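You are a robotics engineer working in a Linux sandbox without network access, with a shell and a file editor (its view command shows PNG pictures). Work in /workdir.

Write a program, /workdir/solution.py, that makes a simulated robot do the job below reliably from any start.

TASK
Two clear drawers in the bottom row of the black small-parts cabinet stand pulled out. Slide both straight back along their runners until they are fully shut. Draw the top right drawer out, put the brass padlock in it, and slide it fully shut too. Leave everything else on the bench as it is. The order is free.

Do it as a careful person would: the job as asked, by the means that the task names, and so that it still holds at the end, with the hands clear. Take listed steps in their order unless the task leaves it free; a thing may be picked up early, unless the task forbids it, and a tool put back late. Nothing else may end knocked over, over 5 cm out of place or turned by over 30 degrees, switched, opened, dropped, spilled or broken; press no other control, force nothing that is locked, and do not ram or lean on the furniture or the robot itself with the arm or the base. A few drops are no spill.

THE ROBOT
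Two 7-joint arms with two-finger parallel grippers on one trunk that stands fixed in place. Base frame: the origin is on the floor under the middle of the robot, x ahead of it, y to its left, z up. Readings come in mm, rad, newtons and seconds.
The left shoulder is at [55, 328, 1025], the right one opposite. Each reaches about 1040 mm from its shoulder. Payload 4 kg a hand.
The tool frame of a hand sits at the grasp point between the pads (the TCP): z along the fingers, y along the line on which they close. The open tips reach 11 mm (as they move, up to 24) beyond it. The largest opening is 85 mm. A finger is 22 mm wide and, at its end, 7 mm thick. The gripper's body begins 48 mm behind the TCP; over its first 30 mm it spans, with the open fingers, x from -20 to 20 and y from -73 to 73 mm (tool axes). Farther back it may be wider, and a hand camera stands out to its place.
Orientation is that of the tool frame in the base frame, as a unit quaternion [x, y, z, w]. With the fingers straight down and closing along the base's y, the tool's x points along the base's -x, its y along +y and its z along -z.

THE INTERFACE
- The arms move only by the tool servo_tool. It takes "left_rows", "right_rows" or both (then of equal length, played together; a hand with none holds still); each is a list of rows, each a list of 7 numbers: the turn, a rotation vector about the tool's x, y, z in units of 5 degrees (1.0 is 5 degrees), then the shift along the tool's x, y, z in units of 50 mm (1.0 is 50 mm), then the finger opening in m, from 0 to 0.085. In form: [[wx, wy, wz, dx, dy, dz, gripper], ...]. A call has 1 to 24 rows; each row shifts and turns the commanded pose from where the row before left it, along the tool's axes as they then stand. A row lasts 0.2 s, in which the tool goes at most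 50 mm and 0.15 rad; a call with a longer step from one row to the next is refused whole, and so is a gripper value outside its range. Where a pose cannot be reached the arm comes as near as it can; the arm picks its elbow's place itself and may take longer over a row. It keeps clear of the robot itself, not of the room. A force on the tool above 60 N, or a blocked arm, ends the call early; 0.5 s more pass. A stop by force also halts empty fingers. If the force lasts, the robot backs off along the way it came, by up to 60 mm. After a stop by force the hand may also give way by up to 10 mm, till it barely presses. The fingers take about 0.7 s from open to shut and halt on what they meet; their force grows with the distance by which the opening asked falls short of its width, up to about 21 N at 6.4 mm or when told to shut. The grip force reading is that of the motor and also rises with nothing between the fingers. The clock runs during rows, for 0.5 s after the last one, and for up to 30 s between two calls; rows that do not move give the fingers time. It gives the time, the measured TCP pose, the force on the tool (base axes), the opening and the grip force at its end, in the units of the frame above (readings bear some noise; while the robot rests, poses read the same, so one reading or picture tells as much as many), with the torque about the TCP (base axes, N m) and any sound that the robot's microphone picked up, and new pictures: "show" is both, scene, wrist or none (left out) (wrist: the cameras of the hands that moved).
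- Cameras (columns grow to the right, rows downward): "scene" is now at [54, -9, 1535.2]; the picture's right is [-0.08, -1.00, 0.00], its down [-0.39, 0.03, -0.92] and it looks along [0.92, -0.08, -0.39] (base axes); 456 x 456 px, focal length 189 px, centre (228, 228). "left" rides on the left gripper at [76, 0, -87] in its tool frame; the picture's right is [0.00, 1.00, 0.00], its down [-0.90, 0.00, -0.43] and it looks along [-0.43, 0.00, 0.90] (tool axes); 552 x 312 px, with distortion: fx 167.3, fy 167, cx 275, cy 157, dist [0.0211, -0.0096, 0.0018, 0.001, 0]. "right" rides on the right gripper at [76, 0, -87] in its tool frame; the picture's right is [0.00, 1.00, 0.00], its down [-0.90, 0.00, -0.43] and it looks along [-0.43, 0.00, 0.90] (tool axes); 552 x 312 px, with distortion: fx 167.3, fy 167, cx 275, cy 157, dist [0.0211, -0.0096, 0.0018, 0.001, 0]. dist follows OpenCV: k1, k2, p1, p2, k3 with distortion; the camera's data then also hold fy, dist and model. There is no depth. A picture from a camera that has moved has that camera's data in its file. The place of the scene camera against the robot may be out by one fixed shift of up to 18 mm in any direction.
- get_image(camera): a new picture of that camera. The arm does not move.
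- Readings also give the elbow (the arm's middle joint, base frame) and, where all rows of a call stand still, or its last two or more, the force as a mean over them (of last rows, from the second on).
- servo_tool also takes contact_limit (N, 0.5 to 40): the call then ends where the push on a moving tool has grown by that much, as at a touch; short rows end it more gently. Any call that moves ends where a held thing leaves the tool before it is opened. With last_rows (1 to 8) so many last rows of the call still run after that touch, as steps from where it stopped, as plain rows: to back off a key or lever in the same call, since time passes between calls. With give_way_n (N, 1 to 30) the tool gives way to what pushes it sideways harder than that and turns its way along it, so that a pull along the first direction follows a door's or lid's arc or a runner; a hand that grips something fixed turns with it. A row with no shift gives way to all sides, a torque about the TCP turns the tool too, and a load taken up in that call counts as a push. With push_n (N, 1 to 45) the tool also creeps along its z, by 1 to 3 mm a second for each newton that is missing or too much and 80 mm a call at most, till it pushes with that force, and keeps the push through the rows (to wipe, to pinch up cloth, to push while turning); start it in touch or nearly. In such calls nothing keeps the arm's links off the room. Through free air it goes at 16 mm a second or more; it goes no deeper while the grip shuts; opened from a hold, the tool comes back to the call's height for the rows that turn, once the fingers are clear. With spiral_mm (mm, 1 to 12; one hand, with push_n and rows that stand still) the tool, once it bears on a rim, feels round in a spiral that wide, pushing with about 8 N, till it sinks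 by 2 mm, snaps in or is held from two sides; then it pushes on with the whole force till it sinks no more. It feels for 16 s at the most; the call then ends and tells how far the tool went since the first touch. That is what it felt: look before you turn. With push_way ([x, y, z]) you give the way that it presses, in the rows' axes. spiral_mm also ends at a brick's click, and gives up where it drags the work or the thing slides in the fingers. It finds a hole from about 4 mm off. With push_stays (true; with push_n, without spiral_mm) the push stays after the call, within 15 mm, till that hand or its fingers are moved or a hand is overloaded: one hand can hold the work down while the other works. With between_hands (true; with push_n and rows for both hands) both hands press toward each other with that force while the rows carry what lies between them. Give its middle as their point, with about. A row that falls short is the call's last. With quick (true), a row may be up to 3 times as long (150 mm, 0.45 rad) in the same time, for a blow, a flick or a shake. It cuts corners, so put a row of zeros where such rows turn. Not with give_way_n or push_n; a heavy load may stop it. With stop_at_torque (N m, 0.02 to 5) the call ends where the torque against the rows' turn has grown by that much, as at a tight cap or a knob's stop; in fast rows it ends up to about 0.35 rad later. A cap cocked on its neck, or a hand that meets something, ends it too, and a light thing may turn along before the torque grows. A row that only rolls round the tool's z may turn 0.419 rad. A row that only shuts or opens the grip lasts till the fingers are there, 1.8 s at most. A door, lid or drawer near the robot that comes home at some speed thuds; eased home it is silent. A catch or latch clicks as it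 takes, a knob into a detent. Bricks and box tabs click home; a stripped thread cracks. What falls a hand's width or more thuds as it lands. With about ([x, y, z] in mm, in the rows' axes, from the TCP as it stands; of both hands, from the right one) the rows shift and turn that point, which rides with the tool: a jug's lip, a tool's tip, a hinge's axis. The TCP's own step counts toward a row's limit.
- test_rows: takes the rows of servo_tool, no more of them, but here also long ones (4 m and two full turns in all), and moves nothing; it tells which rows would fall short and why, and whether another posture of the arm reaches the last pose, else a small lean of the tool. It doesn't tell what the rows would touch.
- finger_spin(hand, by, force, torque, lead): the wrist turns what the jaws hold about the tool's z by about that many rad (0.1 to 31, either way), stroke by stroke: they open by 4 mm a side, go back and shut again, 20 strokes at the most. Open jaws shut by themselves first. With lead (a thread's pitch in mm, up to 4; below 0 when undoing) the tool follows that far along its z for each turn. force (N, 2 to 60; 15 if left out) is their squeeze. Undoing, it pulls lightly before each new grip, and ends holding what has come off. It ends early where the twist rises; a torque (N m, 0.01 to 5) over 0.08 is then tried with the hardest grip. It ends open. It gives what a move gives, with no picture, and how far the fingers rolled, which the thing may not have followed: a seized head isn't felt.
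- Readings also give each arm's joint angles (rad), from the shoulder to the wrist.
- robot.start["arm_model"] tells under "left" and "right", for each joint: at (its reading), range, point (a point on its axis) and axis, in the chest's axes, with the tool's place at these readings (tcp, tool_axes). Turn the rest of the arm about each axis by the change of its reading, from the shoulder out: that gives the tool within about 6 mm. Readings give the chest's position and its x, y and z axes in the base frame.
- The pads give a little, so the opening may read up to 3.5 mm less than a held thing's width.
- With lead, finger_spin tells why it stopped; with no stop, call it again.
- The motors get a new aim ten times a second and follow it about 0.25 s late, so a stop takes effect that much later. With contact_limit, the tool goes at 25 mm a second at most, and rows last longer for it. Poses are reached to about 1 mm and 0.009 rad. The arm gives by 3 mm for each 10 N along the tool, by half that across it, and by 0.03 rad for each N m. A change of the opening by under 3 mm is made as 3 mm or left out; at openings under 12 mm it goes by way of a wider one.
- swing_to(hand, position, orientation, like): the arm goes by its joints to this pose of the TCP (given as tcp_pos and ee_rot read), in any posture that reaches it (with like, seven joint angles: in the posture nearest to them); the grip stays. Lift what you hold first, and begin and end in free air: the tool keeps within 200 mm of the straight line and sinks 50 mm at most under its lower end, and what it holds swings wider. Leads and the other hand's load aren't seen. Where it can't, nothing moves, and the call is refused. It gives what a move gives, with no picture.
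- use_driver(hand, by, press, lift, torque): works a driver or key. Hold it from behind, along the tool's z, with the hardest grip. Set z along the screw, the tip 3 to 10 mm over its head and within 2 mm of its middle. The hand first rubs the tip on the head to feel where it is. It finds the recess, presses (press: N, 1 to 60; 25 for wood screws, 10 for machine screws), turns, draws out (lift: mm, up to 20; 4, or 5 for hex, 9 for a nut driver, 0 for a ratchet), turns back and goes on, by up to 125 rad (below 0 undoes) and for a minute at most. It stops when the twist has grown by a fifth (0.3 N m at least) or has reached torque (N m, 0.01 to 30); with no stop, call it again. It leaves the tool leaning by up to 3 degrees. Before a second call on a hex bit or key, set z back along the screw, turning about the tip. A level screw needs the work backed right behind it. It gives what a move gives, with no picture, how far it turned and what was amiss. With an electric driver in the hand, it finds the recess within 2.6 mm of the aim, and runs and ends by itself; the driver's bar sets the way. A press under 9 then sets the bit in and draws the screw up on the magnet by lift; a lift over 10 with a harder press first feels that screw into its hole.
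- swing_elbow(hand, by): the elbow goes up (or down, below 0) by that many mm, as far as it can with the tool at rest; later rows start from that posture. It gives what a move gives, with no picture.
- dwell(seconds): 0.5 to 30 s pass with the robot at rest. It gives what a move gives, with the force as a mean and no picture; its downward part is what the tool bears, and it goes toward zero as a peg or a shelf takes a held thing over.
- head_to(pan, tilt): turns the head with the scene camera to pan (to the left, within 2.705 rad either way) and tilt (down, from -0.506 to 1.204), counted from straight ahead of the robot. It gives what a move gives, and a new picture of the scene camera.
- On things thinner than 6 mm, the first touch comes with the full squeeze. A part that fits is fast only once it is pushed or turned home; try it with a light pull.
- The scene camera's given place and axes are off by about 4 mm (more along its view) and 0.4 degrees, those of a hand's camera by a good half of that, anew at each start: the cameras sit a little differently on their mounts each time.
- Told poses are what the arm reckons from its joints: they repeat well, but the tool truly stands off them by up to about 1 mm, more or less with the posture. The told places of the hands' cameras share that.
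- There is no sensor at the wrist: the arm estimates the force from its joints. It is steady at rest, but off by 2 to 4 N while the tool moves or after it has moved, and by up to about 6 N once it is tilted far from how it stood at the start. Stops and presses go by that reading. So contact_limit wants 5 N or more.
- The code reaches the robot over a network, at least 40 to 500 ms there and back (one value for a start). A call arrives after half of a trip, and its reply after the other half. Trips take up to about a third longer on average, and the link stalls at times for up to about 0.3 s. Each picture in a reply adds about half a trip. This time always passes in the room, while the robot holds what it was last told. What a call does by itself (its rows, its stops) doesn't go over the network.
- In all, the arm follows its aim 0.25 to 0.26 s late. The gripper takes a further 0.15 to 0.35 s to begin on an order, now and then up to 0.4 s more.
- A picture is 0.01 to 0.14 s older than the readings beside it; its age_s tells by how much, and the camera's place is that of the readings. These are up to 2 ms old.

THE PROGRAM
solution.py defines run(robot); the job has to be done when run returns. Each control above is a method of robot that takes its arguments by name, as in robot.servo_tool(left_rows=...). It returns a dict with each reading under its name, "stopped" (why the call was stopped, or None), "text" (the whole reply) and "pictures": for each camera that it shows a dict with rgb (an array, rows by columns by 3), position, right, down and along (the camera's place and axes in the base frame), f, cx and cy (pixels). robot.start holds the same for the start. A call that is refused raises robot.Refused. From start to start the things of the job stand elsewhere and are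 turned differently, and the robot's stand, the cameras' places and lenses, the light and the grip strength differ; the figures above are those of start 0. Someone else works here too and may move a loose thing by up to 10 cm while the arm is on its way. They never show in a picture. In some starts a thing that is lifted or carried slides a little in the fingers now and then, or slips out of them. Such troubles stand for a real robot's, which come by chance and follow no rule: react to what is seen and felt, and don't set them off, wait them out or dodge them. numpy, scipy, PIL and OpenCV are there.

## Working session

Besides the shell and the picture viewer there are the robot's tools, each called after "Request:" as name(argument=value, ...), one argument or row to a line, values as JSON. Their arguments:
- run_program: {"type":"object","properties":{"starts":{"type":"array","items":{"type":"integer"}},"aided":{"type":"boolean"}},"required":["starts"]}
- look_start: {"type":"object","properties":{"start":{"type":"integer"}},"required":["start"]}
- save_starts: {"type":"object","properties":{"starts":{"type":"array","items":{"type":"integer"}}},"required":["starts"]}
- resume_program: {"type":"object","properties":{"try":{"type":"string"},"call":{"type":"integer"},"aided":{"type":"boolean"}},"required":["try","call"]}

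Start 0 reads:
time: 0.0
left_tcp_pos: [374.0, 334.4, 1129.2]
left_ee_rot: [0.001, 1.0, 0.0, 0.001]
left_contact_force: [0.0, 0.0, 0.0]
left_moment: [0.0, 0.0, 0.0]
left_gripper_width: 85.2
left_grip_force: 0.1
left_joint angles: [-1.868, -0.286, -1.424, 1.567, -0.284, 1.614, -2.702]
left_elbow: [86.1, 208.1, 1427.0]
right_tcp_pos: [374.3, -335.9, 1129.4]
right_ee_rot: [0.002, 1.0, 0.0, 0.001]
right_contact_force: [0.0, 0.0, 0.0]
right_moment: [0.0, 0.0, 0.0]
right_gripper_width: 85.2
right_grip_force: 0.1
right_joint angles: [1.963, -0.649, 1.114, 1.618, 0.592, 1.801, 2.346]
right_elbow: [164.1, -558.0, 1363.1]
chest position: [-0.1, -0.0, 1024.9]
chest axes: [[1.0, 0.0, 0.0], [0.0, 1.0, 0.0], [0.0, 0.0, 1.0]]
head pan, tilt: [-0.082, 0.4]
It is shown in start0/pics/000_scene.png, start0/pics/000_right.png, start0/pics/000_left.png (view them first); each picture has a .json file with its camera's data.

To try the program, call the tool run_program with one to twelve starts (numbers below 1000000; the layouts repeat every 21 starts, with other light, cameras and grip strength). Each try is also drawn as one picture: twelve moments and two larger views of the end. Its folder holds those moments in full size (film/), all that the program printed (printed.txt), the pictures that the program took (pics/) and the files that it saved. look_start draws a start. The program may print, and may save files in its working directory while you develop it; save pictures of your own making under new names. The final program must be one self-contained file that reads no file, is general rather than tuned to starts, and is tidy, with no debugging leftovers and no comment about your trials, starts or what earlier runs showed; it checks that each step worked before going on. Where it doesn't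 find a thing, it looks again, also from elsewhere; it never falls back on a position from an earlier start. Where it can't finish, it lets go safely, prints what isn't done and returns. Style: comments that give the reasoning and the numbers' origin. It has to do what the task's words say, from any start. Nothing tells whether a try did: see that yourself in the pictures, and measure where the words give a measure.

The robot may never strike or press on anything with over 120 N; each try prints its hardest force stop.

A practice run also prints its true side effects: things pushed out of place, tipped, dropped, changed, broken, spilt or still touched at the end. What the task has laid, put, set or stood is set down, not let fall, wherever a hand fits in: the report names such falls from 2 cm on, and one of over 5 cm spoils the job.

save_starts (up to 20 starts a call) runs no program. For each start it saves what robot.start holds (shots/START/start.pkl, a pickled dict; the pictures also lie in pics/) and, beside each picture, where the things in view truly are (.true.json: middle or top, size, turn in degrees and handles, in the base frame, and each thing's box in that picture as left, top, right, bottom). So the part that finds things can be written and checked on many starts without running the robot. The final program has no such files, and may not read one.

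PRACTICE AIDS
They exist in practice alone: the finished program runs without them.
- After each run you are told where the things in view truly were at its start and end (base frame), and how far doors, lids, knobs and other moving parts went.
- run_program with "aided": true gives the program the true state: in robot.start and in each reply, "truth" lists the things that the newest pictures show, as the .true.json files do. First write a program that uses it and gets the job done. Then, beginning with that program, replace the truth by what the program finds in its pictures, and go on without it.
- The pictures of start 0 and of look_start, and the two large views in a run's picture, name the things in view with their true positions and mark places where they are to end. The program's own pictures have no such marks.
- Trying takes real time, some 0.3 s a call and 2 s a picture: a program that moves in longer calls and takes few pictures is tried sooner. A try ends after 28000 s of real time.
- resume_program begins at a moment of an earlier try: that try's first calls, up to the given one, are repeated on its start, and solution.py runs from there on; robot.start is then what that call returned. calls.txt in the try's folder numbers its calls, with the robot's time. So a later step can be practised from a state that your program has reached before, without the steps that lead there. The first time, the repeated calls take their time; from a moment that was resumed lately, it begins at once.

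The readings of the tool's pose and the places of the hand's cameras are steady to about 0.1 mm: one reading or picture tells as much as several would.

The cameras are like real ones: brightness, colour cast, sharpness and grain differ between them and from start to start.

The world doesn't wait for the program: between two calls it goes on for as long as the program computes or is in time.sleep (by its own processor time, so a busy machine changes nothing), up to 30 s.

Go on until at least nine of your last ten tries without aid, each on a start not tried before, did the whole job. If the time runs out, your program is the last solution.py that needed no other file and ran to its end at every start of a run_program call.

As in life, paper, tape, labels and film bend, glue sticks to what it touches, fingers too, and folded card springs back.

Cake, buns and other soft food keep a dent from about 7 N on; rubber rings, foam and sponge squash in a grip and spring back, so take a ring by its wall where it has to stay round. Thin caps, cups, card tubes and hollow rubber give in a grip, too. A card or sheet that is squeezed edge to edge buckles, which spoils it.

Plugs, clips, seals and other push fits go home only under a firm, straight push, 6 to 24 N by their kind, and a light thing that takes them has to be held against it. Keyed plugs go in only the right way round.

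```bash
cd /workdir; ls -laR . | head -50; cat start0/pics/*.json; nproc; python3 -V
```

```text
.:
total 16
drwxr-xr-x  4 agent agent 4096 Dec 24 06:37 .
drwxr-xr-x 22 root  root  4096 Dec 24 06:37 ..
drwxr-xr-x  2 agent agent 4096 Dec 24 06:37 pics
drwxr-xr-x  3 agent agent 4096 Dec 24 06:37 start0

./pics:
total 8
drwxr-xr-x 2 agent agent 4096 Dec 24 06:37 .
drwxr-xr-x 4 agent agent 4096 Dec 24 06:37 ..

./start0:
total 12
drwxr-xr-x 3 agent agent 4096 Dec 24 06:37 .
drwxr-xr-x 4 agent agent 4096 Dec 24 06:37 ..
drwxr-xr-x 2 agent agent 4096 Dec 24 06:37 pics

./start0/pics:
total 828
drwxr-xr-x 2 agent agent   4096 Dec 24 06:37 .
drwxr-xr-x 3 agent agent   4096 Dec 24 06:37 ..
-rw-r--r-- 1 agent agent    271 Jan  1  1970 000_left.json
-rw-r--r-- 1 agent agent 257885 Jan  1  1970 000_left.png
-rw-r--r-- 1 agent agent    273 Jan  1  1970 000_right.json
-rw-r--r-- 1 agent agent 238156 Jan  1  1970 000_right.png
-rw-r--r-- 1 agent agent    195 Jan  1  1970 000_scene.json
-rw-r--r-- 1 agent agent 324004 Jan  1  1970 000_scene.png
{"position": [298.9, 334.5, 1215.6], "right": [0.003, 1.0, -0.0025], "down": [0.9023, -0.0017, 0.4311], "along": [0.4311, -0.0036, -0.9023], "f": 167.3, "cx": 275.0, "cy": 157.0, "fy": 167.0, "dist": [0.0211, -0.0096, 0.0018, 0.001, 0], "model": "radial", "age_s": 0.048}{"position": [299.3, -334.5, 1216.8], "right": [0.0034, 1.0, -0.0016], "down": [0.9021, -0.0024, 0.4315], "along": [0.4315, -0.0029, -0.9021], "f": 167.3, "cx": 275.0, "cy": 157.0, "fy": 167.0, "dist": [0.0211, -0.0096, 0.0018, 0.001, 0], "model": "radial", "age_s": 0.019}{"position": [54.0, -9.0, 1535.2], "right": [-0.0816, -0.9967, 0.0], "down": [-0.3884, 0.0318, -0.9209], "along": [0.9179, -0.0751, -0.3897], "f": 189.0, "cx": 228.0, "cy": 228.0, "age_s": 0.037}2
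Python 3.13.15
```

View /workdir/start0/pics/000_scene.png

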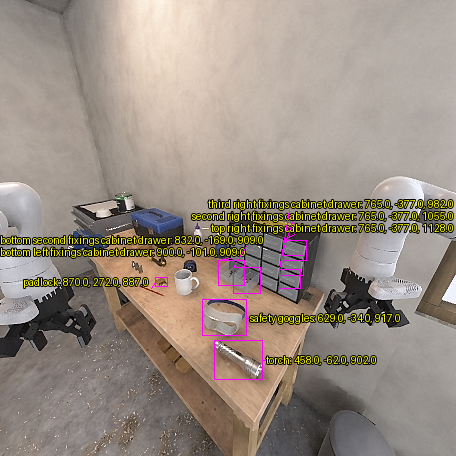

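View /workdir/start0/pics/000_right.png

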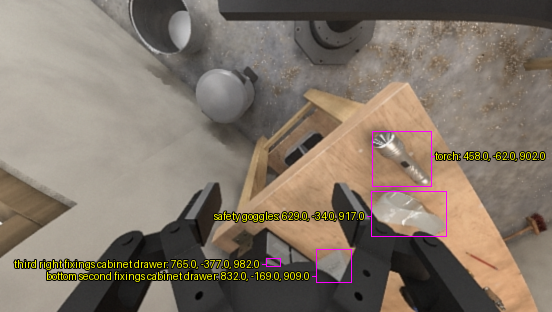

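View /workdir/start0/pics/000_left.png

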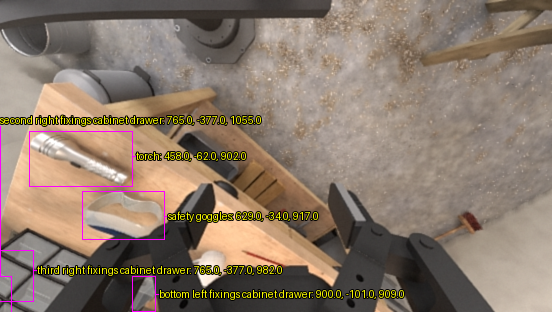

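Request:
save_starts(
  starts=[0,1,2,3,4,5,6,7,8,9,10,11,12,13,14,15,16,17,18,19],
)

```text
shots/0: start.pkl, pics/000_scene.true.json, pics/000_right.true.json, pics/000_left.true.json
shots/1: start.pkl, pics/000_scene.true.json, pics/000_right.true.json, pics/000_left.true.json
shots/2: start.pkl, pics/000_scene.true.json, pics/000_right.true.json, pics/000_left.true.json
shots/3: start.pkl, pics/000_scene.true.json, pics/000_right.true.json, pics/000_left.true.json
shots/4: start.pkl, pics/000_scene.true.json, pics/000_right.true.json, pics/000_left.true.json
shots/5: start.pkl, pics/000_scene.true.json, pics/000_right.true.json, pics/000_left.true.json
shots/6: start.pkl, pics/000_scene.true.json, pics/000_right.true.json, pics/000_left.true.json
shots/7: start.pkl, pics/000_scene.true.json, pics/000_right.true.json, pics/000_left.true.json
shots/8: start.pkl, pics/000_scene.true.json, pics/000_right.true.json, pics/000_left.true.json
shots/9: start.pkl, pics/000_scene.true.json, pics/000_right.true.json, pics/000_left.true.json
shots/10: start.pkl, pics/000_scene.true.json, pics/000_right.true.json, pics/000_left.true.json
shots/11: start.pkl, pics/000_scene.true.json, pics/000_right.true.json, pics/000_left.true.json
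shots/12: start.pkl, pics/000_scene.true.json, pics/000_right.true.json, pics/000_left.true.json
shots/13: start.pkl, pics/000_scene.true.json, pics/000_right.true.json, pics/000_left.true.json
shots/14: start.pkl, pics/000_scene.true.json, pics/000_right.true.json, pics/000_left.true.json
shots/15: start.pkl, pics/000_scene.true.json, pics/000_right.true.json, pics/000_left.true.json
shots/16: start.pkl, pics/000_scene.true.json, pics/000_right.true.json, pics/000_left.true.json
shots/17: start.pkl, pics/000_scene.true.json, pics/000_right.true.json, pics/000_left.true.json
shots/18: start.pkl, pics/000_scene.true.json, pics/000_right.true.json, pics/000_left.true.json
shots/19: start.pkl, pics/000_scene.true.json, pics/000_right.true.json, pics/000_left.true.json
```

Request:
look_start(
  start=1,
)

```text
time: 0.0
left_tcp_pos: [374.1, 335.2, 1129.8]
left_ee_rot: [0.001, 1.0, 0.0, 0.001]
left_contact_force: [0.0, 0.0, 0.0]
left_moment: [0.0, 0.0, 0.0]
left_gripper_width: 85.1
left_grip_force: 0.0
left_joint angles: [-1.869, -0.288, -1.421, 1.567, -0.284, 1.614, -2.7]
left_elbow: [86.9, 207.3, 1425.7]
right_tcp_pos: [373.7, -335.7, 1129.3]
right_ee_rot: [0.001, 1.0, 0.0, 0.0]
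right_contact_force: [0.0, 0.0, 0.0]
right_moment: [0.0, 0.0, 0.0]
right_gripper_width: 85.1
right_grip_force: 0.1
right_joint angles: [1.824, -0.489, 1.22, 1.621, 0.461, 1.688, 2.552]
right_elbow: [117.0, -514.0, 1398.9]
chest position: [0.1, 0.3, 1024.9]
chest axes: [[1.0, 0.0, 0.0], [0.0, 1.0, 0.0], [0.0, 0.0, 1.0]]
head pan, tilt: [0.103, 0.515]
pictures: runs/002_start1/pics/000_scene.png, runs/002_start1/pics/000_right.png, runs/002_start1/pics/000_left.png
```

```bash
cd /workdir; ls -R shots/0 runs; cat shots/0/pics/000_scene.true.json; echo; python3 -c "
import pickle
d=pickle.load(open('shots/0/start.pkl','rb'))
for k,v in d.items():
    if k=='pictures':
        for c,p in v.items():
            print(c,{a:(b if a!='rgb' else b.shape) for a,b in p.items()})
    else: print(k,repr(v))
"; pip list 2>/dev/null
```

```text
runs:
002_start1

runs/002_start1:
pics

runs/002_start1/pics:
000_left.json
000_left.png
000_right.json
000_right.png
000_scene.json
000_scene.png

shots/0:
pics
start.pkl

shots/0/pics:
000_left.json
000_left.png
000_left.true.json
000_right.json
000_right.png
000_right.true.json
000_scene.json
000_scene.png
000_scene.true.json
{"time_s": 0.0, "things": [{"name": "bottom left fixings cabinet drawer", "centre": [900.0, -101.0, 909.0], "handles": [[842.0, -42.0, 924.0]], "moves": "slides", "axis": [-0.71, 0.71, 0.0], "now": 100.0, "shut_open": [0.0, 125.0], "box": [218, 260, 244, 285]}, {"name": "bottom second fixings cabinet drawer", "centre": [832.0, -169.0, 909.0], "handles": [[773.0, -111.0, 924.0]], "moves": "slides", "axis": [-0.71, 0.71, 0.0], "now": 100.0, "shut_open": [0.0, 125.0], "box": [233, 267, 260, 293]}, {"name": "top right fixings cabinet drawer", "centre": [765.0, -377.0, 1128.0], "handles": [[707.0, -319.0, 1143.0]], "moves":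 "slides", "axis": [-0.71, 0.71, 0.0], "now": 0.0, "shut_open": [0.0, 125.0], "box": [283, 240, 306, 260]}, {"name": "padlock", "centre": [870.0, 272.0, 887.0], "size": [40.0, 62.0, 15.0], "yaw": 134.0, "tilt": 0, "foot_top_z": [880.0, 895.0], "box": [155, 277, 167, 286]}, {"name": "torch", "centre": [458.0, -62.0, 902.0], "size": [167.0, 44.0, 44.0], "yaw": -130.0, "tilt": 0, "foot_top_z": [880.0, 924.0], "handles": [[473.0, -44.0, 898.0]], "box": [214, 340, 262, 379]}, {"name": "second right fixings cabinet drawer", "centre": [765.0, -377.0, 1055.0], "handles": [[707.0, -319.0, 1070.0]], "moves": "slides", "axis": [-0.71, 0.71, 0.0], "now": 0.0, "shut_open": [0.0, 125.0], "box": [281, 255, 303, 275]}, {"name": "third right fixings cabinet drawer", "centre": [765.0, -377.0, 982.0], "handles": [[707.0, -319.0, 997.0]], "moves": "slides", "axis": [-0.71, 0.71, 0.0], "now": 0.0, "shut_open": [0.0, 125.0], "box": [279, 269, 300, 288]}, {"name": "safety goggles", "centre": [629.0, -34.0, 917.0], "size": [164.0, 159.0, 76.0], "yaw": -115.0, "tilt": 1, "foot_top_z": [879.0, 956.0], "box": [202, 299, 246, 335]}]}
stopped None
text 'time: 0.0\nleft_tcp_pos: [374.0, 334.4, 1129.2]\nleft_ee_rot: [0.001, 1.0, 0.0, 0.001]\nleft_contact_force: [0.0, 0.0, 0.0]\nleft_moment: [0.0, 0.0, 0.0]\nleft_gripper_width: 85.2\nleft_grip_force: 0.1\nleft_joint angles: [-1.868, -0.286, -1.424, 1.567, -0.284, 1.614, -2.702]\nleft_elbow: [86.1, 208.1, 1427.0]\nright_tcp_pos: [374.3, -335.9, 1129.4]\nright_ee_rot: [0.002, 1.0, 0.0, 0.001]\nright_contact_force: [0.0, 0.0, 0.0]\nright_moment: [0.0, 0.0, 0.0]\nright_gripper_width: 85.2\nright_grip_force: 0.1\nright_joint angles: [1.963, -0.649, 1.114, 1.618, 0.592, 1.801, 2.346]\nright_elbow: [164.1, -558.0, 1363.1]\nchest position: [-0.1, -0.0, 1024.9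]\nchest axes: [[1.0, 0.0, 0.0], [0.0, 1.0, 0.0], [0.0, 0.0, 1.0]]\nhead pan, tilt: [-0.082, 0.4]'
time 0.0
left_tcp_pos [374.0, 334.4, 1129.2]
left_ee_rot [0.001, 1.0, 0.0, 0.001]
left_contact_force [0.0, 0.0, 0.0]
left_moment [0.0, 0.0, 0.0]
left_gripper_width 85.2
left_grip_force 0.1
left_joint angles [-1.868, -0.286, -1.424, 1.567, -0.284, 1.614, -2.702]
left_elbow [86.1, 208.1, 1427.0]
right_tcp_pos [374.3, -335.9, 1129.4]
right_ee_rot [0.002, 1.0, 0.0, 0.001]
right_contact_force [0.0, 0.0, 0.0]
right_moment [0.0, 0.0, 0.0]
right_gripper_width 85.2
right_grip_force 0.1
right_joint angles [1.963, -0.649, 1.114, 1.618, 0.592, 1.801, 2.346]
right_elbow [164.1, -558.0, 1363.1]
chest position [-0.1, -0.0, 1024.9]
chest axes [[1.0, 0.0, 0.0], [0.0, 1.0, 0.0], [0.0, 0.0, 1.0]]
head pan, tilt [-0.082, 0.4]
scene {'position': array([  54. ,   -9. , 1535.2]), 'right': array([-0.0816, -0.9967,  0.    ]), 'down': array([-0.3884,  0.0318, -0.9209]), 'along': array([ 0.9179, -0.0751, -0.3897]), 'f': 189.0, 'cx': 228.0, 'cy': 228.0, 'age_s': 0.037, 'rgb': (456, 456, 3)}
right {'position': array([ 299.3, -334.5, 1216.8]), 'right': array([ 0.0034,  1.    , -0.0016]), 'down': array([ 0.9021, -0.0024,  0.4315]), 'along': array([ 0.4315, -0.0029, -0.9021]), 'f': 167.3, 'cx': 275.0, 'cy': 157.0, 'fy': 167.0, 'dist': array([ 0.0211, -0.0096,  0.0018,  0.001 ,  0.    ]), 'model': 'radial', 'age_s': 0.019, 'rgb': (312, 552, 3)}
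left {'position': array([ 298.9,  334.5, 1215.6]), 'right': array([ 0.003 ,  1.    , -0.0025]), 'down': array([ 0.9023, -0.0017,  0.4311]), 'along': array([ 0.4311, -0.0036, -0.9023]), 'f': 167.3, 'cx': 275.0, 'cy': 157.0, 'fy': 167.0, 'dist': array([ 0.0211, -0.0096,  0.0018,  0.001 ,  0.    ]), 'model': 'radial', 'age_s': 0.048, 'rgb': (312, 552, 3)}
arm_model {'left': {'at': [-1.8682, -0.28606, -1.42471, 1.56818, -0.28414, 1.61391, -2.70229], 'range': [[-3.05433, 3.05433], [-2.19911, 2.19911], [-3.05433, 3.05433], [0.03491, 2.53073], [-3.05433, 3.05433], [-2.04204, 2.04204], [-3.05433, 3.05433]], 'point': [[60.0, 330.0, -128.4], [54.9, 328.4, 0.0], [66.2, 269.8, 201.8], [86.2, 207.5, 401.9], [277.6, 290.1, 409.2], [373.5, 334.7, 413.8], [373.8, 334.5, 246.4]], 'axis': [[0.0, 0.0, -1.0], [-0.9561, -0.293, 0.0], [0.0827, -0.2698, 0.9594], [-0.4173, 0.8648, 0.2792], [0.9052, 0.4227, 0.0436], [-0.423, 0.9061, -0.0009], [0.0009, -0.0005, -1.0]], 'slides': [False, False, False, False, False, False, False], 'tcp': [373.9, 334.4, 104.3], 'tool_axes': [[-1.0, 0.0024, -0.0009], [0.0024, 1.0, -0.0005], [0.0009, -0.0005, -1.0]]}, 'right': {'at': [1.96384, -0.64979, 1.11317, 1.61775, 0.59219, 1.80118, 2.34502], 'range': [[-3.05433, 3.05433], [-2.19911, 2.19911], [-3.05433, 3.05433], [0.03491, 2.53073], [-3.05433, 3.05433], [-2.04204, 2.04204], [-3.05433, 3.05433]], 'point': [[60.0, -330.0, -128.4], [65.0, -327.9, 0.0], [119.6, -443.1, 167.5], [164.0, -557.5, 338.5], [301.9, -409.7, 389.8], [374.0, -336.1, 414.1], [374.1, -335.9, 246.7]], 'axis': [[0.0, 0.0, 1.0], [-0.9237, -0.3831, 0.0], [-0.2318, 0.5589, -0.7962], [-0.6817, 0.4906, 0.5428], [-0.6823, -0.6941, -0.2296], [-0.713, 0.7011, -0.0006], [-0.0013, -0.0005, 1.0]], 'slides': [False, False, False, False, False, False, False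], 'tcp': [374.3, -335.8, 104.6], 'tool_axes': [[-1.0, 0.0027, -0.0013], [0.0027, 1.0, 0.0005], [0.0013, 0.0005, -1.0]]}}
```

Request:
save_starts(
  starts=[20,21,22,23,24,25,26,27,28,29,30,31,32,33,34,35,36,37,38,39],
)

```text
shots/20: start.pkl, pics/000_scene.true.json, pics/000_right.true.json, pics/000_left.true.json
shots/21: start.pkl, pics/000_scene.true.json, pics/000_right.true.json, pics/000_left.true.json
shots/22: start.pkl, pics/000_scene.true.json, pics/000_right.true.json, pics/000_left.true.json
shots/23: start.pkl, pics/000_scene.true.json, pics/000_right.true.json, pics/000_left.true.json
shots/24: start.pkl, pics/000_scene.true.json, pics/000_right.true.json, pics/000_left.true.json
shots/25: start.pkl, pics/000_scene.true.json, pics/000_right.true.json, pics/000_left.true.json
shots/26: start.pkl, pics/000_scene.true.json, pics/000_right.true.json, pics/000_left.true.json
shots/27: start.pkl, pics/000_scene.true.json, pics/000_right.true.json, pics/000_left.true.json
shots/28: start.pkl, pics/000_scene.true.json, pics/000_right.true.json, pics/000_left.true.json
shots/29: start.pkl, pics/000_scene.true.json, pics/000_right.true.json, pics/000_left.true.json
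shots/30: start.pkl, pics/000_scene.true.json, pics/000_right.true.json, pics/000_left.true.json
shots/31: start.pkl, pics/000_scene.true.json, pics/000_right.true.json, pics/000_left.true.json
shots/32: start.pkl, pics/000_scene.true.json, pics/000_right.true.json, pics/000_left.true.json
shots/33: start.pkl, pics/000_scene.true.json, pics/000_right.true.json, pics/000_left.true.json
shots/34: start.pkl, pics/000_scene.true.json, pics/000_right.true.json, pics/000_left.true.json
shots/35: start.pkl, pics/000_scene.true.json, pics/000_right.true.json, pics/000_left.true.json
shots/36: start.pkl, pics/000_scene.true.json, pics/000_right.true.json, pics/000_left.true.json
shots/37: start.pkl, pics/000_scene.true.json, pics/000_right.true.json, pics/000_left.true.json
shots/38: start.pkl, pics/000_scene.true.json, pics/000_right.true.json, pics/000_left.true.json
shots/39: start.pkl, pics/000_scene.true.json, pics/000_right.true.json, pics/000_left.true.json
```

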